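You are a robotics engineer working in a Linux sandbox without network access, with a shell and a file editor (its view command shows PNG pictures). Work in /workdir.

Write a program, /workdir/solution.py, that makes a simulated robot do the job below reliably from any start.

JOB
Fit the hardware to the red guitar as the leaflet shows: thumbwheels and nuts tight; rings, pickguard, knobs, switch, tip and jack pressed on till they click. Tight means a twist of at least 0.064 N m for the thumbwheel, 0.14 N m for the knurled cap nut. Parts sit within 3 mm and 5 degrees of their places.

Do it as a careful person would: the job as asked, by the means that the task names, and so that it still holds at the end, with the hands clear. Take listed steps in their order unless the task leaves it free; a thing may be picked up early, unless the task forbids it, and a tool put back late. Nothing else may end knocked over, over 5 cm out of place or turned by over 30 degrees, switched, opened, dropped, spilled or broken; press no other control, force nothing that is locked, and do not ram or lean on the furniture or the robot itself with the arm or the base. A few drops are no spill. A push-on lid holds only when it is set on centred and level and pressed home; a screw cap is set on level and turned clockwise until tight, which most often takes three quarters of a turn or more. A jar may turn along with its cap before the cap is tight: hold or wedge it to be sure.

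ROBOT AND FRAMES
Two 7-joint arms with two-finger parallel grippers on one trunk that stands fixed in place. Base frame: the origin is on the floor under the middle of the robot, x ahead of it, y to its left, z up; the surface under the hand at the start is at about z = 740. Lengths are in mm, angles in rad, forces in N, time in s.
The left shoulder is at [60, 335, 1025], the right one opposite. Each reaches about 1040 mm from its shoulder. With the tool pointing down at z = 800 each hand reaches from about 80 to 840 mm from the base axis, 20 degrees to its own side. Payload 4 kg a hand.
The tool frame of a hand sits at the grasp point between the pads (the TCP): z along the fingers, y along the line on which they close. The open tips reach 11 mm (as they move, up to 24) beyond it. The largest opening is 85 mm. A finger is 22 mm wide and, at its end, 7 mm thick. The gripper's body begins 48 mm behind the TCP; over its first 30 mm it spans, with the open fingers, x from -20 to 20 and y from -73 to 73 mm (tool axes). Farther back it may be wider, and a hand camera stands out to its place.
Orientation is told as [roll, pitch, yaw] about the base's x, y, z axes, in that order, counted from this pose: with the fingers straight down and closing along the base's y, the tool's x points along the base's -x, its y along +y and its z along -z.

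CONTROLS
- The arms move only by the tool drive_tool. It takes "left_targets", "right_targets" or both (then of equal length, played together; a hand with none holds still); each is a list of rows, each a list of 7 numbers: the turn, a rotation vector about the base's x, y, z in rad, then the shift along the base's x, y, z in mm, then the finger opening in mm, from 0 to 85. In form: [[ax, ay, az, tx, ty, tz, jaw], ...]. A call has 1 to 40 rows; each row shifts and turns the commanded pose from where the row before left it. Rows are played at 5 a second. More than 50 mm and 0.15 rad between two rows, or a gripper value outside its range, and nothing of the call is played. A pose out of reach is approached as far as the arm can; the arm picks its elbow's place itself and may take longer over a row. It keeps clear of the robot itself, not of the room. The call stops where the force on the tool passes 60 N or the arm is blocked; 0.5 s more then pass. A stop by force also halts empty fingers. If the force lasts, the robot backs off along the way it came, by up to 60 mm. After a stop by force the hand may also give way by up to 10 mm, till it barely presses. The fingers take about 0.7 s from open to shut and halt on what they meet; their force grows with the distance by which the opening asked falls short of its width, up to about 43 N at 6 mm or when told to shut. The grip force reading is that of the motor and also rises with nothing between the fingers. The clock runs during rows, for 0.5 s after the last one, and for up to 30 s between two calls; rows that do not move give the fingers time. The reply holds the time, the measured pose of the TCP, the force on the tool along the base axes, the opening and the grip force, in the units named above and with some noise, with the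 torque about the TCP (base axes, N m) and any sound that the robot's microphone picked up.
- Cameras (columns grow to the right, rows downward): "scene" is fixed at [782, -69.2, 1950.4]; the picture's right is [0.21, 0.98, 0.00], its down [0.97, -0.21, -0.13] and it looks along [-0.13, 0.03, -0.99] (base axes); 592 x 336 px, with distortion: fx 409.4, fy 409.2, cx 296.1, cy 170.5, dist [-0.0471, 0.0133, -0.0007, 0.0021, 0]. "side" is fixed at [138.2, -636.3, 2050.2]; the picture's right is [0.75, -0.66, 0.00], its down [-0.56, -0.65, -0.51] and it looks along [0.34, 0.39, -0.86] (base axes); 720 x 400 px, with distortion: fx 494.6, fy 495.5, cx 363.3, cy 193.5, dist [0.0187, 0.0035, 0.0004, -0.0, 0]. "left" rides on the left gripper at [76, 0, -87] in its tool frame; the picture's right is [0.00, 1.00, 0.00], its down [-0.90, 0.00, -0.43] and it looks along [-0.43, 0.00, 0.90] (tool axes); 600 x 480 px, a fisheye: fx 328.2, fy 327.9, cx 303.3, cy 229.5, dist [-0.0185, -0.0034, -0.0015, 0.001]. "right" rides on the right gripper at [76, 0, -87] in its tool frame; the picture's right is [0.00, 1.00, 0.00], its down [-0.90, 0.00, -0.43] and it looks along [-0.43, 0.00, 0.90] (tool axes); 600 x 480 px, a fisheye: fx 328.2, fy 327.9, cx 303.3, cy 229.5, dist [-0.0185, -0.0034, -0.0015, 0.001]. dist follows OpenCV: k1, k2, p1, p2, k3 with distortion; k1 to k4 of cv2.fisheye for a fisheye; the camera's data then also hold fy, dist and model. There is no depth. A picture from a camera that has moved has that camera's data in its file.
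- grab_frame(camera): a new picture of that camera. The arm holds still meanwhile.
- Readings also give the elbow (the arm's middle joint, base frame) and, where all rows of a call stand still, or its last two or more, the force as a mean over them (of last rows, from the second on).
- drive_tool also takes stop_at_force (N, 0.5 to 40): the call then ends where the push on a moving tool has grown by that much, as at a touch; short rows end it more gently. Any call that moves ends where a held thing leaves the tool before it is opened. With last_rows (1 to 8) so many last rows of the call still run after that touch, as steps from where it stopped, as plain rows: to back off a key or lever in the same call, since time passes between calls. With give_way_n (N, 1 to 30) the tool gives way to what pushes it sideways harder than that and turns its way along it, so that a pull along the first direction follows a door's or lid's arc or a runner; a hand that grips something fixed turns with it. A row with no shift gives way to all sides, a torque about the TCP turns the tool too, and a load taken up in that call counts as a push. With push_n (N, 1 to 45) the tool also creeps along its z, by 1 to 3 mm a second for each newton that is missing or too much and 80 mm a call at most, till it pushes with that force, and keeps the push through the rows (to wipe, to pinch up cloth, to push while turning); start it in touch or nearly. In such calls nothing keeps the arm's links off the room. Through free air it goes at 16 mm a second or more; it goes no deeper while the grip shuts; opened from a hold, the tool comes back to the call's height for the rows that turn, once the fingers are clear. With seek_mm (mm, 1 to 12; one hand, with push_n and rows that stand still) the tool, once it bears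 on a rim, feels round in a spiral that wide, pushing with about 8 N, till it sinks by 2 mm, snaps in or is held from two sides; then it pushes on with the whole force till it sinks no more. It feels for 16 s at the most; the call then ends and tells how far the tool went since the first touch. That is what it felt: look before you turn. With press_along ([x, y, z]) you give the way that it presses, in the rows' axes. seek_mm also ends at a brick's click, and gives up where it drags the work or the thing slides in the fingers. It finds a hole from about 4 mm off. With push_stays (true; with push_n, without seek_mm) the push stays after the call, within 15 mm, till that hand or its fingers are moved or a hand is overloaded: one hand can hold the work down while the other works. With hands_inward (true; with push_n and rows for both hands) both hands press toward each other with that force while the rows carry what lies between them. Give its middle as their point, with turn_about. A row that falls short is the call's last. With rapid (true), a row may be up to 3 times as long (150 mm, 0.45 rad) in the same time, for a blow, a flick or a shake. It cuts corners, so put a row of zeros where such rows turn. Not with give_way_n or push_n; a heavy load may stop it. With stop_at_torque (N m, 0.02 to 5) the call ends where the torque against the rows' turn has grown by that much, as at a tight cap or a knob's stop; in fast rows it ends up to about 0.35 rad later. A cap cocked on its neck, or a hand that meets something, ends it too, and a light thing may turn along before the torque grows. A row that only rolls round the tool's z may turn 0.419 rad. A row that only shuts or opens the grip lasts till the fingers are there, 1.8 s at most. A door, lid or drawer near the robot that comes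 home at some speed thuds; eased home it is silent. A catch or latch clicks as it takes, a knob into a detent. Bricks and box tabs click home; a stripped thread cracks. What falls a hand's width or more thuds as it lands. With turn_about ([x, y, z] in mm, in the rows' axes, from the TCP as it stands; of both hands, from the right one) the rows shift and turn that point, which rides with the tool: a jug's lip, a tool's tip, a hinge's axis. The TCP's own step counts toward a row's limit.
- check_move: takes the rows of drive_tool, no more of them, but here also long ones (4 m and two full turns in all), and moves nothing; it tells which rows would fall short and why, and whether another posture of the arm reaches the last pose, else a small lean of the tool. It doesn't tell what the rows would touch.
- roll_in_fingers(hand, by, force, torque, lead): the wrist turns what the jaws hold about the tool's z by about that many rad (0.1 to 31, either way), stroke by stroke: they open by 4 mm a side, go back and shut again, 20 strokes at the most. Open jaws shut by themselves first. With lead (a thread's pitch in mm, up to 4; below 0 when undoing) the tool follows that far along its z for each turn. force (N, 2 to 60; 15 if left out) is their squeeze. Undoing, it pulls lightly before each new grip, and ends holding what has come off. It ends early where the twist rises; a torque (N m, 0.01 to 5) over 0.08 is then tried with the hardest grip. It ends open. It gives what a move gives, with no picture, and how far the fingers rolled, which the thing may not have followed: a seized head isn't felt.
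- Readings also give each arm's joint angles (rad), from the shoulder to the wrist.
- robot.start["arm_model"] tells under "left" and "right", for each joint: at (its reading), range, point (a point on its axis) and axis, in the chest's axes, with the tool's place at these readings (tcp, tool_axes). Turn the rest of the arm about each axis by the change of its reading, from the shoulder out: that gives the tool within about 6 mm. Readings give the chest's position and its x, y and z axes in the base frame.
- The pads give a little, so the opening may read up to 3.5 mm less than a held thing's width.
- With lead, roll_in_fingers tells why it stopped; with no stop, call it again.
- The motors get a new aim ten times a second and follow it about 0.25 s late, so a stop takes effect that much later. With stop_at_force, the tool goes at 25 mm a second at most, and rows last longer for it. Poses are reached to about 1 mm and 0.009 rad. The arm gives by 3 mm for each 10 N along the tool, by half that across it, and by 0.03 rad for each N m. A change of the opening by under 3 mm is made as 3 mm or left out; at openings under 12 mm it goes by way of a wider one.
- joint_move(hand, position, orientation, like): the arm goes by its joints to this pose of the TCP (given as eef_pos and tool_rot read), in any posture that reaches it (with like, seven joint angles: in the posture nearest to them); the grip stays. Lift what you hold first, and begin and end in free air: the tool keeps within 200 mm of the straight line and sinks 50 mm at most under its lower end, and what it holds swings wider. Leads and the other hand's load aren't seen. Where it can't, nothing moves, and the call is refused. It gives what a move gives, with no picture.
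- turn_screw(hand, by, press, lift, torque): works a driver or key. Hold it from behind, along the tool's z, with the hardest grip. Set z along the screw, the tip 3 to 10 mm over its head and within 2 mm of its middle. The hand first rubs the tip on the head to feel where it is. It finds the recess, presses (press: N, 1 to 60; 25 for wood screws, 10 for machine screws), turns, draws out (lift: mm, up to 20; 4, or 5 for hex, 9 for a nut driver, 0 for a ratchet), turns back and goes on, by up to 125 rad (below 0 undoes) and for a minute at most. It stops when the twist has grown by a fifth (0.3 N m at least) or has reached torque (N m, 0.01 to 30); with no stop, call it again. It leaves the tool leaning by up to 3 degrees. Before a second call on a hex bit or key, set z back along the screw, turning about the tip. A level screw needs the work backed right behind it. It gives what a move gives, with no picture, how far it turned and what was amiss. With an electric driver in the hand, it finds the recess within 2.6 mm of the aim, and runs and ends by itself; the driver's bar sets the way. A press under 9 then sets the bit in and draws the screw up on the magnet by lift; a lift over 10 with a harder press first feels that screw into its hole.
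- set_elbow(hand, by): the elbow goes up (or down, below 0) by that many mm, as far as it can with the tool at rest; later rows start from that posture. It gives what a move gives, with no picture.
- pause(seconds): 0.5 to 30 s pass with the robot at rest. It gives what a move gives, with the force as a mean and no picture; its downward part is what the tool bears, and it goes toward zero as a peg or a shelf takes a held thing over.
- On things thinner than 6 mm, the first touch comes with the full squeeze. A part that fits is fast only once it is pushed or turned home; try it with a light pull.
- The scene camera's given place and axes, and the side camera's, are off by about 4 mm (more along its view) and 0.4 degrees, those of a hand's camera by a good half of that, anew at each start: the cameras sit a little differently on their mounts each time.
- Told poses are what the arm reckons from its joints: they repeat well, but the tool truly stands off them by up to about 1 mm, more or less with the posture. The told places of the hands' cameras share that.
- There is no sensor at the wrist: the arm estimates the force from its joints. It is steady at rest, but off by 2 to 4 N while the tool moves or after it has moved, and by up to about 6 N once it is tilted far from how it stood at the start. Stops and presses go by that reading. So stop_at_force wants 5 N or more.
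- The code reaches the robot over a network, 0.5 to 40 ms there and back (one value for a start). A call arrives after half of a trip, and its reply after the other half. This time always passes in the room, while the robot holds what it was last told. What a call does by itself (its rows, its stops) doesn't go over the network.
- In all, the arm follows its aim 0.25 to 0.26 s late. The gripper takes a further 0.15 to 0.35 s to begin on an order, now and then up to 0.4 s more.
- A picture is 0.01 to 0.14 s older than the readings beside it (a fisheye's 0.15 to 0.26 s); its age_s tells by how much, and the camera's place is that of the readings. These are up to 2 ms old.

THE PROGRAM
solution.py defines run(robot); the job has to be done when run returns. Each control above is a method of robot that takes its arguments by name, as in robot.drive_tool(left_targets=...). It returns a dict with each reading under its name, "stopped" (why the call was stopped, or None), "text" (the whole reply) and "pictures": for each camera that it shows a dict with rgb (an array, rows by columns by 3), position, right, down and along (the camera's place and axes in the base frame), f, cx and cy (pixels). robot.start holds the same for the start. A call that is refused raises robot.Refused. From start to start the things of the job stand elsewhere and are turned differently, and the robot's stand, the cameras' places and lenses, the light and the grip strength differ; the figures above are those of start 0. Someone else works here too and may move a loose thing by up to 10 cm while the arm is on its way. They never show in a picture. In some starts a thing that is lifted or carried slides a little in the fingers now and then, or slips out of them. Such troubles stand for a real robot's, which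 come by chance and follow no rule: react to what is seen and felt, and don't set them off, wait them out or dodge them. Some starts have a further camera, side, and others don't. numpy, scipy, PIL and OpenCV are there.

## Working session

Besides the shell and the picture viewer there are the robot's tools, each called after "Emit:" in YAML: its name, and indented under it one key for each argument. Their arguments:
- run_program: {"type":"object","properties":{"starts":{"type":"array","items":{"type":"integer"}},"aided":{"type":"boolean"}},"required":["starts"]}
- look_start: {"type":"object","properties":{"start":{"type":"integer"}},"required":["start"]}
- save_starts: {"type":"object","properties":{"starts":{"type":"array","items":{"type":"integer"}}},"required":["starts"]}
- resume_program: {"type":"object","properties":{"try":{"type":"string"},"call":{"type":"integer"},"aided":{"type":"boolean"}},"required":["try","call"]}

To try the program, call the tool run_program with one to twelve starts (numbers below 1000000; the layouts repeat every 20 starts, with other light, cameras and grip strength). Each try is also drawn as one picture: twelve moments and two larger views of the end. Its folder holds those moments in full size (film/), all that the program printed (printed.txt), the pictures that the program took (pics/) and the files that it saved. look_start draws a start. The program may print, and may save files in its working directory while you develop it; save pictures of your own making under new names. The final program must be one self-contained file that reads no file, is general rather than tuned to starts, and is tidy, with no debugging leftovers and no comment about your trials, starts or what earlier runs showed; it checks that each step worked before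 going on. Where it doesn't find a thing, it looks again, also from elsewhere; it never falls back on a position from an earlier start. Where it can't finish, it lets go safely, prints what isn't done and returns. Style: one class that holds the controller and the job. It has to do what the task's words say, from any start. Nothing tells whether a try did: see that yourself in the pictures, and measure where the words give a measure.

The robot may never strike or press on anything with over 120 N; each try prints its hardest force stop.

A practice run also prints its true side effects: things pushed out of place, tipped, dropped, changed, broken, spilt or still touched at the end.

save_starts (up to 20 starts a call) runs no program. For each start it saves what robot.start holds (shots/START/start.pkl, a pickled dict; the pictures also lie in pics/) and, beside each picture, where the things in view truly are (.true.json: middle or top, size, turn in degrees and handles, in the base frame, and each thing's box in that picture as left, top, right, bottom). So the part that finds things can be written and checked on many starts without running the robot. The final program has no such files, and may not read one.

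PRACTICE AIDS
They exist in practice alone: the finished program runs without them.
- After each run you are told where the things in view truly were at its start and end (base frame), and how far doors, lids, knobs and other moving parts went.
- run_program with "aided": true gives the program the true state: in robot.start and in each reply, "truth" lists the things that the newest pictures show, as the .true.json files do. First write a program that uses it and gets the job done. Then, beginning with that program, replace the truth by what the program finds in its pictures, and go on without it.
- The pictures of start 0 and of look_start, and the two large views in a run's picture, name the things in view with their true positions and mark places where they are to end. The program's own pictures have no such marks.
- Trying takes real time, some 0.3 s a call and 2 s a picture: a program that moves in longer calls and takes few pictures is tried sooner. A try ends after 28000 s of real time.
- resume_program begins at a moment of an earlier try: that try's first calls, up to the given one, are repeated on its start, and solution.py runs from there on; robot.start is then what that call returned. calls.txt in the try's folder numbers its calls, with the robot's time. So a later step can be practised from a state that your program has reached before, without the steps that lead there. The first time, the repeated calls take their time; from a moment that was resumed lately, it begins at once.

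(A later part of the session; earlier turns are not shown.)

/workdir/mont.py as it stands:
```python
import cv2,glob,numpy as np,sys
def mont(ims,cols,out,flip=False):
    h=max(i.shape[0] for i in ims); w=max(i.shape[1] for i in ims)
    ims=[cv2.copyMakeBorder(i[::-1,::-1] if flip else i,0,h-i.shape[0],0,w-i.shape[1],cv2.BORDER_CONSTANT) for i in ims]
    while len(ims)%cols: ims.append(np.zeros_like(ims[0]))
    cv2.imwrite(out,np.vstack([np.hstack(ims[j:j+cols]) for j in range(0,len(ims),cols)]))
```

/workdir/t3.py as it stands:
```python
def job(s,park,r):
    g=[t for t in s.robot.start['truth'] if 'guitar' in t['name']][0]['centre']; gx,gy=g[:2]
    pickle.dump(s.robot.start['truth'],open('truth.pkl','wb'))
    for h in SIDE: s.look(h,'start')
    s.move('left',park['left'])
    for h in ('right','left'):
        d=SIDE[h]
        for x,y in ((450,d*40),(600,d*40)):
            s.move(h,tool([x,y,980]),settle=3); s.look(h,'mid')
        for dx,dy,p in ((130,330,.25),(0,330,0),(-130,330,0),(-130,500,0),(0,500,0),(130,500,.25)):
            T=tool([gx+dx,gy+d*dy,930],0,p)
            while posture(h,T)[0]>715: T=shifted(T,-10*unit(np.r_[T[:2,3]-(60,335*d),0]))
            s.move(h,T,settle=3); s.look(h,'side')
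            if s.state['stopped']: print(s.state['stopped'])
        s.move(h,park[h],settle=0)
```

```bash
cd /workdir && ls && wc -l src/*.py t2.py t3.py dev.py
```

```text
base.py
cal1.py
cal2.py
cal3.py
cal4.py
cal5.py
cal6.py
cam.py
corr13.pkl
dev.py
mont.py
pics
runs
shots
solution.py
src
start0
t1.py
t2.py
t3.py
v
  209 src/a_geom.py
  138 src/b_see.py
  133 src/c_parts.py
   42 src/d_arm.py
  101 t2.py
   15 t3.py
   20 dev.py
  658 total
```

```bash
cd /workdir && cat src/a_geom.py src/b_see.py
```

```text
"""Fits the hardware to the red guitar, step by step as its leaflet shows.

Lengths are in mm and angles in rad; poses are 4 x 4 matrices in the base frame.
Every thing is a small model of prisms whose edges are fitted to the hand cameras' pictures.
"""
from types import SimpleNamespace

import cv2
import numpy as np
from scipy.spatial.transform import Rotation

PI = np.pi
UP = np.array([0.0, 0.0, 1.0])
POINTING_DOWN = np.diag([-1.0, 1.0, -1.0])
SIDE = {"left": 1, "right": -1}


# Poses

def turn(vector):
    return cv2.Rodrigues(np.asarray(vector, float))[0]


def turn_of(matrix):
    return Rotation.from_matrix(matrix[:3, :3]).as_rotvec()


def frame(place=(0, 0, 0), axes=None):
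    pose = np.eye(4)
    pose[:3, 3] = place
    if axes is not None:
        pose[:3, :3] = axes
    return pose


def level(x, y, z, yaw=0.0):
    return frame((x, y, z), turn((0, 0, yaw)))


def inverse(pose):
    return frame(-pose[:3, :3].T @ pose[:3, 3], pose[:3, :3].T)


def carry(pose, points):
    return np.asarray(points, float) @ pose[:3, :3].T + pose[:3, 3]


def shifted(pose, by):
    return frame(pose[:3, 3] + by, pose[:3, :3])


def length(vector):
    return float(np.linalg.norm(vector))


def unit(vectors):
    return vectors / np.maximum(np.linalg.norm(vectors, axis=-1, keepdims=True), 1e-9)


def wrap(angle):
    return (angle + PI) % (2 * PI) - PI


def yaw_of(pose):
    return np.arctan2(pose[1, 0] - pose[0, 1], pose[0, 0] + pose[1, 1])


def tilt_of(pose):
    return np.arccos(np.clip(pose[2, 2], -1, 1))


def tool(place, yaw=0.0, pitch=0.0):
    """A hand's pose with a level closing line; a positive pitch points the fingers away from its camera."""
    return frame(place, turn((0, 0, yaw)) @ turn((0, -pitch, 0)) @ POINTING_DOWN)


def least_turn(start, end):
    """The smallest turn, as a vector, that takes one direction to another."""
    axis = np.cross(start, end)
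    return unit(axis) * np.arctan2(length(axis), np.dot(start, end))


# Models

def circle(diameter, x=0.0, y=0.0, corners=24):
    angles = np.arange(corners) * 2 * PI / corners
    return np.c_[x + diameter / 2 * np.cos(angles), y + diameter / 2 * np.sin(angles)]


def rounded(corners, radii):
    """A convex outline, counterclockwise, with its corners rounded."""
    corners = np.array(corners, float)
    points = []
    for i, radius in enumerate(np.broadcast_to(radii, len(corners))):
        before, after = unit(corners[i] - corners[i - 1]), unit(corners[(i + 1) % len(corners)] - corners[i])
        bend = np.arccos(before @ after)
        centre = corners[i] + unit(after - before) * radius / np.cos(bend / 2)
        steps = 1 if radius == 0 else 3 if radius < 4 else 6
        angles = np.arctan2(-before[0], before[1]) + np.linspace(0, bend, steps)
        points += list(centre + radius * np.c_[np.cos(angles), np.sin(angles)])
    return np.array(points)


def oblong(wide, long, x=0.0, y=0.0, radii=0.0):
    return rounded(np.array([(1, -1), (1, 1), (-1, 1), (-1, -1)]) * (wide / 2, long / 2) + (x, y), radii)


def prism(outline, low, high, paint=None, bevel=(0, 0), hole=None, at=None):
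    """A convex solid along z, its low and high edges rounded by bevel, perhaps with a hole through it."""
    at = np.eye(4) if at is None else at
    way = unit(np.roll(outline, -1, 0) - outline)
    sides = np.c_[way[:, 1], -way[:, 0], np.zeros(len(way))]
    normals = np.vstack([sides, UP, -UP]) @ at[:3, :3].T
    offsets = np.r_[np.sum(sides[:, :2] * outline, 1), high, -low] + normals @ at[:3, 3]
    corners = carry(at, np.vstack([np.c_[outline, np.full(len(outline), z)] for z in (low, high)]))
    middle = (corners.min(0) + corners.max(0)) / 2
    return SimpleNamespace(
        outline=outline, low=low, high=high, paint=paint, bevel=bevel, at=at, sides=sides, normals=normals,
        offsets=offsets, corners=corners, middle=middle, radius=np.linalg.norm(corners - middle, axis=1).max(),
        hole=None if hole is None else prism(hole, low - 1, high + 1, at=at))


def along_outline(outline, spacing):
    """Evenly spread points on an outline, with the number of the side that each lies on."""
    sides = np.roll(outline, -1, 0) - outline
    ends = np.r_[0, np.cumsum(np.linalg.norm(sides, axis=1))]
    count = max(10, round(ends[-1] / spacing))
    way = (np.arange(count) + 0.5) * ends[-1] / count
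    side = np.searchsorted(ends, way) - 1
    return outline[side] + sides[side] * ((way - ends[side]) / np.diff(ends)[side])[:, None], side


def edge_points(solid, spacing, outward=1):
    """Rows of place, direction, the two faces' normals, sharpness and bevel for points on a prism's edges."""
    rows = []
    sides = solid.sides * outward
    points, side = along_outline(solid.outline, spacing)
    for z, face, bevel in zip((solid.low, solid.high), (-UP, UP), solid.bevel):
        rows += [np.r_[p, z, -sides[i, 1], sides[i, 0], 0, sides[i], face, bevel < 2, bevel]
                 for p, i in zip(points, side)]
    low, high = solid.low + solid.bevel[0], solid.high - solid.bevel[1]
    count = round((high - low) / spacing)
    for z in low + (np.arange(count) + 0.5) * (high - low) / max(count, 1):
        rows += [np.r_[p, z, UP, sides[i], sides[i - 1], sides[i] @ sides[i - 1] < 0.3, 0]
                 for i, p in enumerate(solid.outline)]
    rows = np.array(rows)
    rows[:, :12] = (rows[:, :12].reshape(-1, 3) @ solid.at[:3, :3].T).reshape(-1, 12)
    rows[:, :3] += solid.at[:3, 3]
    return rows


def model(solids, marks=(), spacing=2.0):
    """Solids and flat marks (outline, height, facing, paint) with points on all their edges."""
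    rows = [edge_points(s, spacing) for s in solids if s.paint]
    rows += [edge_points(s.hole, spacing, -1) for s in solids if s.hole]
    for outline, z, facing, _ in marks:
        points, side = along_outline(outline, spacing)
        way = unit(np.roll(outline, -1, 0) - outline)
        rows.append(np.array([np.r_[p, z, way[i], 0, facing * UP, facing * UP, 1, 0]
                              for p, i in zip(points, side)]))
    corners = np.vstack([s.corners for s in solids] + [np.c_[m[0], np.full(len(m[0]), m[1])] for m in marks])
    middle = (corners.min(0) + corners.max(0)) / 2
    return SimpleNamespace(
        solids=solids, edges=np.vstack(rows), corners=corners, middle=middle,
        radius=np.linalg.norm(corners - middle, axis=1).max(),
        marks=[prism(o, z - 0.1, z + 0.1, paint) for o, z, _, paint in marks if paint])


def joined(placed):
    """One model made of several, each given with its pose."""
    def moved(solid, pose):
        return prism(solid.outline, solid.low, solid.high, solid.paint, solid.bevel,
                     solid.hole and solid.hole.outline, pose @ solid.at)

    edges = []
    for shape, pose in placed:
        rows = shape.edges.copy()
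        rows[:, :12] = (rows[:, :12].reshape(-1, 3) @ pose[:3, :3].T).reshape(-1, 12)
        rows[:, :3] += pose[:3, 3]
        edges.append(rows)
    corners = np.vstack([carry(pose, shape.corners) for shape, pose in placed])
    middle = (corners.min(0) + corners.max(0)) / 2
    return SimpleNamespace(
        solids=[moved(s, pose) for shape, pose in placed for s in shape.solids], edges=np.vstack(edges),
        corners=corners, middle=middle, radius=np.linalg.norm(corners - middle, axis=1).max(),
        marks=[moved(s, pose) for shape, pose in placed for s in shape.marks])


def span(solid, eye, rays):
    """How far along each ray it enters and leaves a convex solid."""
    rate = rays @ solid.normals.T
    far = (solid.offsets - solid.normals @ eye) / np.where(np.abs(rate) < 1e-9, 1e-9, rate)
    return np.where(rate < -1e-9, far, -np.inf).max(1), np.where(rate < -1e-9, np.inf, far).min(1)


def cast(solids, eye, rays):
    """For rays from an eye, the distance to the first solid met and that solid's number (-1 for none)."""
    depth, which = np.full(len(rays), np.inf), np.full(len(rays), -1)
    for number, solid in enumerate(solids):
        to = solid.middle - eye
        near = np.flatnonzero(to @ to - (rays @ to) ** 2 < solid.radius ** 2)
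        if len(near):
            enter, leave = span(solid, eye, rays[near])
            if solid.hole:
                first, last = span(solid.hole, eye, rays[near])
                enter = np.where((first <= enter) & (last > enter), last, enter)
            hit = (enter < leave - 0.05) & (enter > 0) & (enter < depth[near])
            depth[near[hit]], which[near[hit]] = enter[hit], number
    return depth, which


# Pictures

def project(view, points):
    x, y, z = carry(view.into, points).T
    k = view.dist
    if view.fisheye:
        off = np.hypot(x, y)
        angle = np.arctan2(off, z)
        scale = angle * np.polyval([k[3], k[2], k[1], k[0], 1], angle ** 2) / np.maximum(off, 1e-9)
        flat = np.c_[x * scale, y * scale]
    else:
        x, y = x / np.maximum(z, 1), y / np.maximum(z, 1)
        off = np.minimum(x * x + y * y, 1.5)
        scale = np.polyval([k[4], k[1], k[0], 1], off)
        flat = np.c_[x * scale + 2 * k[2] * x * y + k[3] * (off + 2 * x * x),
                     y * scale + 2 * k[3] * x * y + k[2] * (off + 2 * y * y)]
    return flat * view.focal + view.centre


def rays_of(view, pixels):
    """Directions in the base frame of a hand camera's pixels."""
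    flat = (np.asarray(pixels, float) - view.centre) / view.focal
    off = np.maximum(np.linalg.norm(flat, axis=1), 1e-9)
    angle, k = off, view.dist
    for _ in range(5):
        angle = off / np.polyval([k[3], k[2], k[1], k[0], 1], angle ** 2)
    return np.c_[flat * (np.sin(angle) / off)[:, None], np.cos(angle)] @ view.pose[:3, :3].T


def on_height(view, pixels, z):
    rays, eye = rays_of(view, pixels), view.pose[:3, 3]
    return eye + rays * ((z - eye[2]) / np.minimum(rays[:, 2], -1e-3))[:, None]


def sample(image, pixels, smooth=True):
    """An image's values at an array of pixels; nought outside it."""
    flat = np.clip(pixels, -1e4, 1e4).astype(np.float32).reshape(-1, 2)
    padded = np.vstack([flat, np.zeros((-len(flat) % 256 or 256, 2), np.float32)]).reshape(-1, 256, 2)
    values = cv2.remap(image, padded, None, cv2.INTER_LINEAR if smooth else cv2.INTER_NEAREST)
    return values.reshape(-1, *image.shape[2:])[:len(flat)].reshape(*pixels.shape[:-1], *image.shape[2:])


def make_view(picture, correction=None):
    pose = frame(picture["position"], Rotation.from_matrix(
        np.array([picture["right"], picture["down"], picture["along"]]).T).as_matrix())
    view = SimpleNamespace(
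        told=pose, image=cv2.GaussianBlur(picture["rgb"].astype(np.float32), (0, 0), 0.6),
        fisheye=picture.get("model") == "fisheye", dist=np.r_[picture.get("dist", ()), np.zeros(5)],
        focal=np.array([picture["f"], picture.get("fy", picture["f"])]),
        centre=np.array([picture["cx"], picture["cy"]]), clear=np.ones(picture["rgb"].shape[:2], np.uint8))
    place_view(view, pose if correction is None else pose @ correction)
    return view


def place_view(view, pose):
    view.pose, view.into = pose, inverse(pose)


def visible_edges(shape, pose, view, others=()):
    """The numbers and places of a model's edge points that a view can show, and which lie on a contour."""
    eye = carry(inverse(pose), view.pose[:3, 3])
    rows = shape.edges
    to_eye = eye - rows[:, :3]
    first, second = np.sum(rows[:, 6:9] * to_eye, 1), np.sum(rows[:, 9:12] * to_eye, 1)
    contour = (first > 0) != (second > 0)
    index = np.flatnonzero(contour | ((first > 0) & (rows[:, 12] > 0)))
    far = np.linalg.norm(to_eye[index], axis=1)
    rays = -to_eye[index] / far[:, None]
    free = cast(shape.solids, eye, rays)[0] > far - 0.7
    for other, at in others:
        into = inverse(at) @ pose
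        free &= cast(other.solids, carry(into, eye), rays @ into[:3, :3].T)[0] > far - 0.7
    index = index[free]
    rows, contour = rows[index], contour[index]
    shares = np.where(contour[:, None], np.abs(np.c_[second[index], first[index]]), 1)
    bulge = unit(shares[:, :1] * rows[:, 6:9] + shares[:, 1:] * rows[:, 9:12]) - rows[:, 6:9] - rows[:, 9:12]
    return index, carry(pose, rows[:, :3] + rows[:, 13:] * bulge), contour


def seek_edges(shape, pose, view, reach, others=()):
    """Looks across each visible model edge, up to reach pixels, for the picture's edge."""
    index, points, contour = visible_edges(shape, pose, view, others)
    pixels = project(view, points)
    moves = np.stack([project(view, points + 0.1 * axis) - pixels for axis in np.eye(3)], -1) / 0.1
    way = np.einsum("nij,nj->ni", moves, shape.edges[index, 3:6] @ pose[:3, :3].T)
    across = unit(way)[:, ::-1] * (1, -1)
    outward = np.einsum("nij,nj->ni", moves, (shape.edges[index, 6:9] + shape.edges[index, 9:12]) @ pose[:3, :3].T)
    across *= np.where(np.sum(across * outward, 1) < 0, 1, -1)[:, None]
    steps = np.arange(-reach - 1.5, reach + 1.6, 0.5)
    lines = pixels[:, None] + across[:, None] * steps[:, None]
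    keep = sample(view.clear, pixels, False) > 0
    colours = sample(view.image, lines[keep])
    change = np.linalg.norm(colours[:, 4:] - colours[:, :-4], axis=2)
    clear = sample(view.clear, lines[keep], False)
    before, here, after = change[:, :-2], change[:, 1:-1], change[:, 2:]
    peak = (here >= before) & (here > after) & (here > 7) & (clear[:, 3:-3] > 0)
    merit = peak * here / (here + 25)
    outside = np.maximum.accumulate(peak * np.clip(here / 20 - 0.5, 0, 1), axis=1)
    merit[:, 1:] *= 1 - 0.6 * outside[:, :-1] * contour[keep, None]
    merit *= np.exp(-0.7 * (steps[3:-3] / reach) ** 2)
    rows, best = np.arange(len(merit)), merit.argmax(1)
    before, here, after = before[rows, best], here[rows, best], after[rows, best]
    offset = steps[3:-3][best] + 0.25 * np.clip((before - after) / np.minimum(before - 2 * here + after, -1e-6), -1, 1)
    return SimpleNamespace(
        index=index[keep], contour=contour[keep], points=points[keep], pixels=pixels[keep], across=across[keep],
        slope=np.einsum("ni,nij->nj", across[keep], moves[keep]), offset=offset,
        found=peak[rows, best] * here ** 2 / (here ** 2 + 22 ** 2),
        worth=np.where(contour | (shape.edges[index, 13] == 0), 1, 0.25)[keep])


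def fit(shape, pose, views, spread, reaches=(6, 4, 3, 2, 2), others=(), expected=None):
    """Moves a model till its edges lie on the pictures' edges.

    spread says how far the pose may lie from the expected one: three turns and three shifts along the
    base's axes, or their 6 x 6 covariance. Returns the pose and the share of the edges that were found."""
    expected = pose if expected is None else expected
    spread = np.asarray(spread, float)
    firmness = np.linalg.inv(spread) if spread.ndim == 2 else np.diag(spread ** -2.0)
    share = 0.0
    for reach in reaches:
        sought = [seek_edges(shape, pose, view, reach, others) for view in views]
        points, slope, offset, found, worth = (np.concatenate([getattr(edges, name) for edges in sought])
                                               for name in ("points", "slope", "offset", "found", "worth"))
        if len(points) < 8:
            return pose, 0.0
        middle = carry(pose, shape.middle)
        rate = np.c_[np.cross(points - middle, slope), slope]
        astray = np.r_[turn_of(pose @ inverse(expected)), middle - carry(expected, shape.middle)]
        step = np.zeros(6)
        for width in (reach, reach / 2, reach / 3, reach / 3):
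            trust = 0.5 * found * worth / (1 + ((offset - rate @ step) / width) ** 2) ** 2
            step = np.linalg.solve(rate.T @ (rate * trust[:, None]) + firmness,
                                   rate.T @ (trust * offset) - firmness @ astray)
        pose = frame(middle + step[3:], turn(step[:3])) @ frame(-middle) @ pose
        share = float(np.average(found * np.exp(-0.5 * ((offset - rate @ step) / 0.8) ** 2), weights=worth))
    return pose, share
```

```bash
cd /workdir && cat src/c_parts.py src/d_arm.py dev.py
```

```text
# The things of the job. A part's frame stands in the middle of its underside. The guitar's lies on its top,
# with x toward the tail and y toward the long horn.

TABLE = 740.0
BOARD = 8.0
BODY = 44.0


def disc(diameter, low, high, paint, bevel=(0, 0), x=0.0, y=0.0):
    return prism(circle(diameter, x, y, 24 if diameter > 8 else 12), low, high, paint, bevel)


def dot(diameter, z, paint, x=0.0, y=0.0, facing=1):
    return circle(diameter, x, y, 12), z, facing, paint


def pickup_model(wide, paint, rows):
    return model([prism(oblong(wide - 0.4, 69.5, radii=1.5), 0, 30, paint, (1.2, 1.2))],
                 [dot(4.8, 30.2, "steel", x, 10.2 * (i - 2.5)) for x in rows for i in range(6)], 2.5)


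def bores(diameter, top, places):
    return [dot(diameter, z, "bore", 0, y, facing) for y in places for z, facing in ((top, 1), (0, -1))]


SHAPES = {
    "thumbwheel": model([disc(17.8, 0, 8, "steel", (0.8, 0.8))], bores(5.4, 8, [0]), 1.5),
    "saddle bridge": model(
        [prism(oblong(13.6, 89.6), 0, 10.4, "gold")]
        + [prism(oblong(6, 8, 0, 10 * (i - 2.5)), 10.4, 13.6, "steel", (0, 0.7)) for i in range(6)],
        bores(5.9, 10.4, (-37, 37))),
    "tailpiece bar": model(
        [prism(oblong(18.8, 105.6), 0, 12, "gold"), prism(oblong(17, 57, radii=1.5), 12, 16.5, "gold", (0, 1.5))],
        bores(7.1, 12, (-41, 41))),
    "cap nut": model([disc(20.8, 0, 14, "gold", (0.5, 1.2))], [dot(6.5, 0, "bore", facing=-1)], 1.5),
    "twin-coil pickup": pickup_model(38, "black", (-9, 9)),
    "slim pickup": pickup_model(18, "cream", (0,)),
    "covered pickup": pickup_model(38, "gold", (-9, 9)),
    "pickup ring": model(
        [prism(oblong(47, 90, radii=1), 0, 7.5, "cream", hole=oblong(39.4, 71.5))],
        [dot(3.9, 7.5, "gold", x, y) for x in (-18.2, 18.2) for y in (-40.7, 40.7)], 2.5),
    "pickguard": model(
        [prism(rounded([(-51.2, 17), (-59.2, -11.8), (-41.2, -32.6), (30, -32.6), (56.1, -6), (56.2, 17)],
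                       (2, 5, 12, 15, 5, 2)), 9, 11.5, "cream")] + [disc(14, 0, 9, "cream", x=x) for x in (-36.5, 36.5)],
        [dot(6, 11.5, "gold", x) for x in (-36.5, 36.5)], 2.5),
    "control plate": model(
        [prism(oblong(149.4, 31.6, radii=(15.7, 15.7, 7.4, 7.4)), 14, 17, "gold")]
        + [disc(d, low, high, paint, x=x) for x in (-50, 0, 50)
           for d, low, high, paint in ((23, 0, 14, None), (12.3, 17, 20, "steel"), (6, 20, 32.5, "steel"))],
        spacing=2.5),
    "control knob": model([disc(21.6, 0, 17, "black", (0.5, 1.5))],
                          [dot(14, 17.3, "gold"), dot(6.5, 0, "bore", facing=-1)], 1.5),
    "jack": model([disc(18.4, 0, 16, None), disc(29.8, 16, 18.3, "gold"), disc(16.8, 18.3, 27.4, "gold")],
                  [dot(5.8, 27.4, "bore")], 1.5),
    "switch": model([disc(20.4, 0, 16, None), disc(33.9, 16, 19, "cream"), disc(15.6, 19, 28, "gold"),
                     disc(4, 28, 39, "steel", (0, 0.7))], spacing=1.5),
    "switch tip": model([disc(12.6, 0, 20, "orange", (0.3, 3.5))], [dot(4.6, 0, "bore", facing=-1)], 1.2),
}

CAVITIES = {
    "covered pickup": oblong(39.2, 71.2, -90, 0, 1.9),
    "slim pickup": oblong(19.2, 71.2, -35, 0, 1.9),
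    "twin-coil pickup": oblong(39.2, 71.2, 20, 0, 1.9),
    "control plate": oblong(125.1, 25.2, 88, -111, (12.5, 12.5, 6.2, 6.2)),
    "switch": oblong(21.6, 21.6, -130, 92, (10.7, 10.7, 5.2, 5.2)),
    "jack": oblong(19.6, 19.6, 170, -40, (9.7, 9.7, 5.2, 5.2)),
}
POSTS = [disc(d, 0, high, "gold", (0, 1), x, side * y)
         for d, high, x, y in ((5.1, 22.8, 70, 37), (5.9, 20, 116, 41)) for side in (1, -1)]
PEGS = [disc(4.8, 0, 6, "gold", (0, 0.7), x, -77) for x in (-109, -36)]
GUITAR_OUTLINE = np.array([
    (-208, 92), (-203, 108), (-185, 120), (-160, 129), (-130, 132), (-100, 129), (-65, 119), (-35, 114), (-5, 119),
    (20, 132), (50, 149), (80, 158), (105, 159), (135, 150), (160, 132), (182, 101), (196, 60), (204, 10),
    (204, -30), (199, -70), (187, -107), (165, -137), (135, -155), (100, -160), (70, -156), (40, -145), (0, -127),
    (-40, -118), (-80, -123), (-120, -128), (-150, -124), (-168, -112), (-173, -95), (-166, -73), (-156, -52),
    (-170, -30), (-172, 28), (-173, 53), (-183, 63), (-200, 75)], float)


def guitar_model(covered=()):
    """The edges of the bare body that stay in sight while the named parts cover their cavities."""
    return model(POSTS + PEGS, [(outline, 0, 1, None) for name, outline in CAVITIES.items() if name not in covered], 2.5)


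# The gripper, in the tool frame

SIDEWAYS = frame(axes=[[1, 0, 0], [0, 0, -1], [0, 1, 0]])
EDGEWAYS = frame(axes=[[0, 0, 1], [1, 0, 0], [0, 1, 0]])


def fingertip(opening):
    """How far the fingers reach beyond the tool's centre point at an opening."""
    return np.sqrt(56.8 ** 2 - (opening / 2 - 5.5) ** 2) - 32


def pads(opening):
    outline = oblong(22, 37.5, 0, fingertip(opening) - 18.75, (0, 5, 5, 0))
    return [prism(outline, y, y + 6.55, "black", at=SIDEWAYS) for y in (opening / 2, -opening / 2 - 6.55)]


def linkage(opening):
    """Solids that enclose the gripper behind its pads."""
    y, z = opening / 2, fingertip(opening)
    profiles = [
        (8, [(y + 6, z - 5), (y + 10, z - 6), (y + 14, z - 14), (y + 15, z - 40), (y + 6, z - 40)]),
        (14, [(y + 1, z - 38), (y + 9, z - 37), (y + 30, z - 43), (y + 34, z - 52), (y + 1, z - 52)]),
        (20, [(y + 3, z - 53), (y + 15, z - 53), (22, -77), (6, -77)]),
        (14, [(y + 20, z - 45), (y + 33, z - 46), (74, z - 72), (72, -95), (20, -95)]),
    ]
    solids = [prism(oblong(62, 84), -80, -64), prism(circle(90, corners=12), -150, -80)]
    for half, profile in profiles:
        for side in (1, -1):
            outline = cv2.convexHull((np.array(profile) * (side, 1)).astype(np.float32))[:, 0].astype(float)
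            solids.append(prism(outline, -half, half, at=EDGEWAYS))
    return solids


def gripper_shade(view, hand_pose, opening):
    """Marks the pixels of a hand camera's view that neither the gripper nor the picture's rim spoils."""
    rows, columns = view.clear.shape
    clear = np.zeros((rows, columns), np.uint8)
    cv2.circle(clear, tuple(int(c) for c in view.centre), int(view.focal[0] * 0.99), 1, -1)
    cv2.rectangle(clear, (0, 0), (columns - 1, rows - 1), 0, 3)
    for solid in pads(opening) + linkage(opening):
        rim = along_outline(solid.outline, 3)[0]
        points = np.vstack([carry(solid.at, np.c_[rim, np.full(len(rim), z)])
                            for z in np.linspace(solid.low, solid.high, 5)] + [solid.corners])
        points = carry(hand_pose, points)
        points = points[carry(view.into, points)[:, 2] > 3]
        if len(points):
            cv2.fillConvexPoly(clear, cv2.convexHull(np.round(project(view, points)).astype(np.int32)), 0)
    view.clear = cv2.erode(clear, np.ones((5, 5), np.uint8))


# The arms

def lean_and_spin(pose):
    """A tool's orientation as a lean from pointing down and a spin about its own axis."""
    lean = least_turn(-UP, pose[:3, 2])
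    return lean, yaw_of(turn(-lean) @ pose[:3, :3] @ POINTING_DOWN)


def posture(hand, poses):
    """The shoulder's distance from the wrist, the wrist's bend and its twist that tool poses call for."""
    side, upper, fore, swivel = SIDE[hand], 421.0, 314.0, 0.72
    wrist = poses[..., :3, 3] - 309.5 * poses[..., :3, 2] - (60, 335 * side, 1025)
    x, y, z = np.moveaxis(wrist, -1, 0)
    far = np.linalg.norm(wrist, axis=-1)
    bend = np.arccos(np.clip((far ** 2 - upper ** 2 - fore ** 2) / (2 * upper * fore), -1, 1))
    aside = fore * np.sin(bend) * np.sin(swivel)
    out = np.sqrt(np.maximum(x * x + y * y - aside ** 2, 1))
    polar = np.arctan2(out, z) - np.arctan2(fore * np.sin(bend) * np.cos(swivel), upper + fore * np.cos(bend))
    heading = np.arctan2(y, x) + side * np.arctan2(aside, out)
    elbow = upper * np.stack([np.sin(polar) * np.cos(heading), np.sin(polar) * np.sin(heading), np.cos(polar)], -1)
    x, y, z = np.moveaxis(np.einsum("...i,...ij->...j", unit(wrist - elbow), poses[..., :3, :3]), -1, 0)
    return far, np.arccos(z), (-side * np.arctan2(y, -x)) % (2 * PI)


def way_between(hand, start, end, twist, step):
    """Poses from start to end that spin the tool whichever way its wrist, now at twist, allows."""
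    (lean, spin), (last_lean, last_spin) = lean_and_spin(start), lean_and_spin(end)

    def poses(count, by):
        return np.array([frame(start[:3, 3] + t * (end[:3, 3] - start[:3, 3]),
                               turn(lean + t * (last_lean - lean)) @ turn((0, 0, spin + t * by)) @ POINTING_DOWN)
                         for t in np.linspace(0, 1, count + 1)])

    by = wrap(last_spin - spin)
    twists = np.unwrap(posture(hand, poses(8, by))[2])
    reached = twist + twists[-1] - twists[0]
    if abs(reached - PI) > PI + 0.1 and length(end[:3, 3] - start[:3, 3]) + 200 * abs(by) > 25:
        by += np.sign(PI - reached) * 2 * PI * SIDE[hand]
    far = length(end[:3, 3] - start[:3, 3])
    return poses(int(np.ceil(max(far / step, np.hypot(length(last_lean - lean), by) / 0.145, 1))), by)
import pickle,glob,os
for f in sorted(glob.glob('/workdir/src/[a-c]*.py')): exec(open(f).read())
from mont import mont
def draw(view,shape,pose,im=None,k=3,col=(255,0,255),others=()):
    if im is None: im=cv2.resize(view.image[:,:,::-1],None,fx=k,fy=k,interpolation=cv2.INTER_CUBIC).clip(0,255).astype(np.uint8)
    idx,pts,_=visible_edges(shape,pose,view,others)
    uv=project(view,pts)
    for u in uv:
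        if np.abs(u).max()<2000: cv2.circle(im,tuple(np.round(((u+.5)*k-.5)*16).astype(int)),16 if k>1 else 8,col,-1,cv2.LINE_AA,4)
    return im
def crop(view,shape,pose,n=300,pad=1.25,others=(),dots=True):
    c=carry(pose,shape.middle); u=project(view,c[None])[0]; r=pad*shape.radius*330/length(c-view.pose[:3,3]); k=n/(2*r)
    M=np.array([[k,0,n/2-k*u[0]],[0,k,n/2-k*u[1]]])
    im=cv2.warpAffine(view.image[:,:,::-1],M,(n,n),flags=cv2.INTER_CUBIC).clip(0,255).astype(np.uint8)
    if dots:
        f=seek_edges(shape,pose,view,2,others)
        for p in f.pixels@M[:,:2].T+M[:,2]: cv2.circle(im,tuple(np.round(p*16).astype(int)),16,(255,0,255),-1,cv2.LINE_AA,4)
    return im
def cornermask(v):
    y,x=np.mgrid[:480,:600]; v.clear[np.hypot(x-v.centre[0],y-v.centre[1])>325]=0; v.clear[:3]=0; v.clear[-3:]=0; v.clear[:,:3]=0; v.clear[:,-3:]=0
```

```bash
cd /workdir && cat t2.py t3.py
```

```text
import pickle
INST=[('thumbwheel',level(70,37,0)),('thumbwheel',level(70,-37,0)),('saddle bridge',level(70,0,8)),('tailpiece bar',level(116,0,0)),('cap nut',level(116,41,12)),('cap nut',level(116,-41,12)),('twin-coil pickup',level(20,0,-18)),('slim pickup',level(-35,0,-18)),('covered pickup',level(-90,0,-18))]
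class X:
    def __init__(s,robot):
        s.robot=robot; s.state=robot.start; s.aim={h:s.pose(h) for h in SIDE}; s.jaw={h:85. for h in SIDE}; s.log=[]
        s.mount={h:inverse(s.pose(h))@make_view(robot.start['pictures'][h]).told for h in SIDE if h in robot.start.get('pictures',{})}
    def pose(s,h): return frame(s.state[h+'_eef_pos'],Rotation.from_euler('xyz',s.state[h+'_tool_rot']).as_matrix()@POINTING_DOWN)
    def show(s,h,t):
        r=s.state
        extra={k:v for k,v in r.items() if not k.startswith(('left_','right_','chest','left j','right j')) and not k.startswith('stopped in') and k not in('text','pictures','truth','clock') and v is not None}
        print('  ',t,r['clock'],'F',r[h+'_contact_force'],'w',r[h+'_grip_width'],{k[:20]:str(v)[:25 if 'as much as was asked' in str(v) else 200] for k,v in extra.items() if 'joints allow' not in k} or '')
    def move(s,h,T,jaw=None,step=48,settle=2,**k):
        if jaw is not None: s.jaw[h]=float(jaw)
        P=list(way_between(h,s.aim[h],T,PI-s.state[h+'_joint angles'][6],step))+[T]*settle
        rows=[[*map(float,turn_of(b@inverse(a))),*map(float,b[:3,3]-a[:3,3]),s.jaw[h]] for a,b in zip(P,P[1:])]
        s.aim[h]=T
        for i in range(0,len(rows),40):
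            s.state=s.robot.drive_tool(**{h+'_targets':rows[i:i+40]},**k)
            if s.state['stopped']: break
        if s.state['stopped'] or 'push_n' in k: s.aim[h]=s.pose(h)
        elif settle>=2 and length(s.pose(h)[:3,3]-T[:3,3])>1.3 and length(s.state[h+'_contact_force'])<5: s.aim[h]=s.pose(h)
    def look(s,h,tag=''):
        p=s.robot.grab_frame(camera=h)['pictures'][h]; v=make_view(p); T=s.pose(h); place_view(v,T@s.mount[h]); gripper_shade(v,T,s.state[h+'_grip_width'])
        s.log.append(dict(p,tag=tag,cam=h,tool=T,jaw=s.state[h+'_grip_width'],pose=v.pose)); return v
    def calibrate(s,h):
        vs=[]
        for x,y in ((380,420),(480,330),(560,430)):
            s.move(h,tool([x,y*SIDE[h],930],0.3*SIDE[h])); vs.append(s.look(h,'cal'))
        v=vs[0]; v.image=np.median([u.image for u in vs],0).astype(np.float32)
        v.clear[:]=1; place_view(v,s.mount[h]); w=s.state[h+'_grip_width']
        m=model(pads(w),spacing=1.5); m.edges[:,12]=0; m.edges=m.edges[(m.edges[:,2]>fingertip(w)-34)]
        K=np.eye(6); K[3:,:3]=np.cross(s.mount[h][:3,3]-m.middle,np.eye(3)).T
        C=K@np.diag(np.r_[[.004]*3,[3,3,3]]**2)@K.T
        E,sh=max((fit(m,frame((x,y,0)),[v,v],C,(8,5,3,2,2),expected=np.eye(4)) for x in (-4,0,4) for y in (-3,0,3)),key=lambda r:r[1]); s.mount[h]=inverse(E)@s.mount[h]; print('cal',h,sh,E[:3,3])
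    def save(s,name): pickle.dump(dict(mount=s.mount,G=s.G,aim=s.aim,jaw=s.jaw,held=getattr(s,'held',None),name=getattr(s,'name',None)),open(name+'.pkl','wb'))
    def load(s,path): s.__dict__.update(pickle.load(open(path,'rb')))
    def tru(s,h):
        for t in s.state.get('truth') or []:
            if s.name in t['name'] and t['foot_top_z'][1]>780: print('      truth',carry(inverse(s.G),t['centre']).round(1),t['yaw'],t['tilt'],t['foot_top_z'])
    def truth(s,name):
        for t in s.state.get('truth') or []:
            if name in str(t): print('      truth',str(t)[:260])
    def up(s,h,z=865): s.move(h,shifted(s.aim[h],[0,0,z-s.aim[h][2,3]]),settle=0)
    def fetch(s,h,name,P,width,low,flip=False,rnd=False,yaw0=None):
        sh=SHAPES[name]
        def G(P):
            yaw=yaw_of(P) if not rnd else 0
            c=carry(P,[0,-7.8 if name=='pickguard' else 0,low])
            if name not in('pickguard','control plate'): yaw+=PI/2
            if rnd: return tool(c+UP*fingertip(width),SIDE[h]*0.6 if yaw0 is None else yaw0)
            return min([tool(c+UP*fingertip(width),yaw+k*PI) for k in(0,1)],key=lambda T:abs(posture(h,T)[2]-2.2))
        s.up(h)
        for i in range(3):
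            T=G(P); s.move(h,shifted(T,[0,0,865-T[2,3]]),85,settle=0)
            s.move(h,shifted(T,[0,0,45])); v=s.look(h,name); s.state=s.robot.pause(seconds=0.5)
            c=[t for t in s.state['truth'] if t['name']==name]
            if not c: break
            t=min(c,key=lambda t:length(t['centre'][:2]-P[:2,3]))
            if length(t['centre'][:2]-P[:2,3])<12: break
            print('moved',t); P=level(*t['centre'][:2],t['foot_top_z'][0],np.radians(t['yaw'])); s.up(h)
        P,q=fit(sh,P,[v],[.001,.001,.05,5,5,.1],(10,6,4,3,2,2)); print(name,'at',P[:3,3].round(1),round(q,2))
        T=G(P); s.move(h,shifted(T,[0,0,25]),min(width+14,85),settle=2); s.move(h,T,step=12); s.move(h,T,0,settle=4); s.show(h,'grip')
        s.held=inverse(s.pose(h))@P; s.name=name
        s.up(h)
    def roll(s,h,tq):
        for i in range(4):
            s.state=s.robot.roll_in_fingers(hand=h,by=25,force=15,torque=tq,lead=1.0); s.rep(h,'roll')
            if s.state['stopped']: break
        s.aim[h]=s.pose(h)
    def place(s,h,seat,clear,rnd=False,covered=(),yaw=None):
        sh=SHAPES[s.name]
        def T():
            S=s.G@seat
            if rnd: 
                c=carry(s.held,[0,0,0]); t=tool([0,0,0],SIDE[h]*0.6 if yaw is None else yaw); return shifted(t,S[:3,3]-carry(t,c))
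            opts=[S@level(0,0,0,k*PI)@inverse(s.held) for k in((0,) if s.name in('pickguard','control plate') else (0,1))]
            return min(opts,key=lambda T:abs(posture(h,T)[2]-1.9))
        t=T(); s.move(h,shifted(t,[0,0,865-t[2,3]]),settle=0)
        for i in range(2):
            t=shifted(T(),[0,0,clear+(8 if i==0 else 3)]); s.move(h,t,step=20,settle=3); v=s.look(h,'hover '+s.name); Tm=s.pose(h)
            P,q=fit(sh,Tm@s.held,[v],[.03,.03,.001 if rnd else .03,1,1,.5],(5,4,3,2,2)); H=inverse(Tm)@P
            G,qg=fit(joined([(guitar_model(covered),np.eye(4))]+[(SHAPES[n],p) for n,p in INST]),s.G,[v],[.002,.002,.01,2,2,.5],(5,3,2,2),[(sh,P)])
            print('   held shift',(H[:3,3]-s.held[:3,3]).round(2),(turn_of(H@inverse(s.held))).round(3),round(q,2),'guitar',(carry(G,seat[:3,3])-carry(s.G,seat[:3,3])).round(2),round(qg,2))
            s.log[-1].update(P=P,G=G,name=s.name)
            s.held=H; s.G=G
        t=T(); s.move(h,shifted(t,[0,0,clear+1]),step=5)
        s.move(h,shifted(t,[0,0,-8]),step=2,settle=0,stop_at_force=7); s.rep(h,'down'); s.press(h,6)
    def rep(s,h,t):
        s.show(h,t+str((inverse(s.G)@s.pose(h)@s.held)[:3,3].round(1).tolist()))
    def press(s,h,n,**k):
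        s.move(h,s.aim[h],settle=6,push_n=n,**k); s.rep(h,'press%d'%n)
    def free(s,h,w):
        s.move(h,shifted(s.aim[h],[0,0,max(0,0.3*s.state[h+'_contact_force'][2])]),settle=1); s.move(h,s.aim[h],w+7,settle=4); s.show(h,'open'); s.move(h,shifted(s.aim[h],[0,0,35]),step=15); v=s.look(h,'after '+s.name); s.up(h); s.tru(h); s.save('s%d'%len(s.log))
def run(robot):
    s=X(robot); r=np.radians
    park={'left':tool([330,560,1000],0.5),'right':tool([330,-560,1000],-0.5)}
    s.G=level(448,55,784,r(-94))@level(4.06,-.48,0,.0083)
    try:
        job(s,park,r)
    finally: pickle.dump(s.log,open('log.pkl','wb'))
def job(s,park,r):
    g=[t for t in s.robot.start['truth'] if 'guitar' in t['name']][0]['centre']; gx,gy=g[:2]
    pickle.dump(s.robot.start['truth'],open('truth.pkl','wb'))
    for h in SIDE: s.look(h,'start')
    s.move('left',park['left'])
    for h in ('right','left'):
        d=SIDE[h]
        for x,y in ((450,d*40),(600,d*40)):
            s.move(h,tool([x,y,980]),settle=3); s.look(h,'mid')
        for dx,dy,p in ((130,330,.25),(0,330,0),(-130,330,0),(-130,500,0),(0,500,0),(130,500,.25)):
            T=tool([gx+dx,gy+d*dy,930],0,p)
            while posture(h,T)[0]>715: T=shifted(T,-10*unit(np.r_[T[:2,3]-(60,335*d),0]))
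            s.move(h,T,settle=3); s.look(h,'side')
            if s.state['stopped']: print(s.state['stopped'])
        s.move(h,park[h],settle=0)
```

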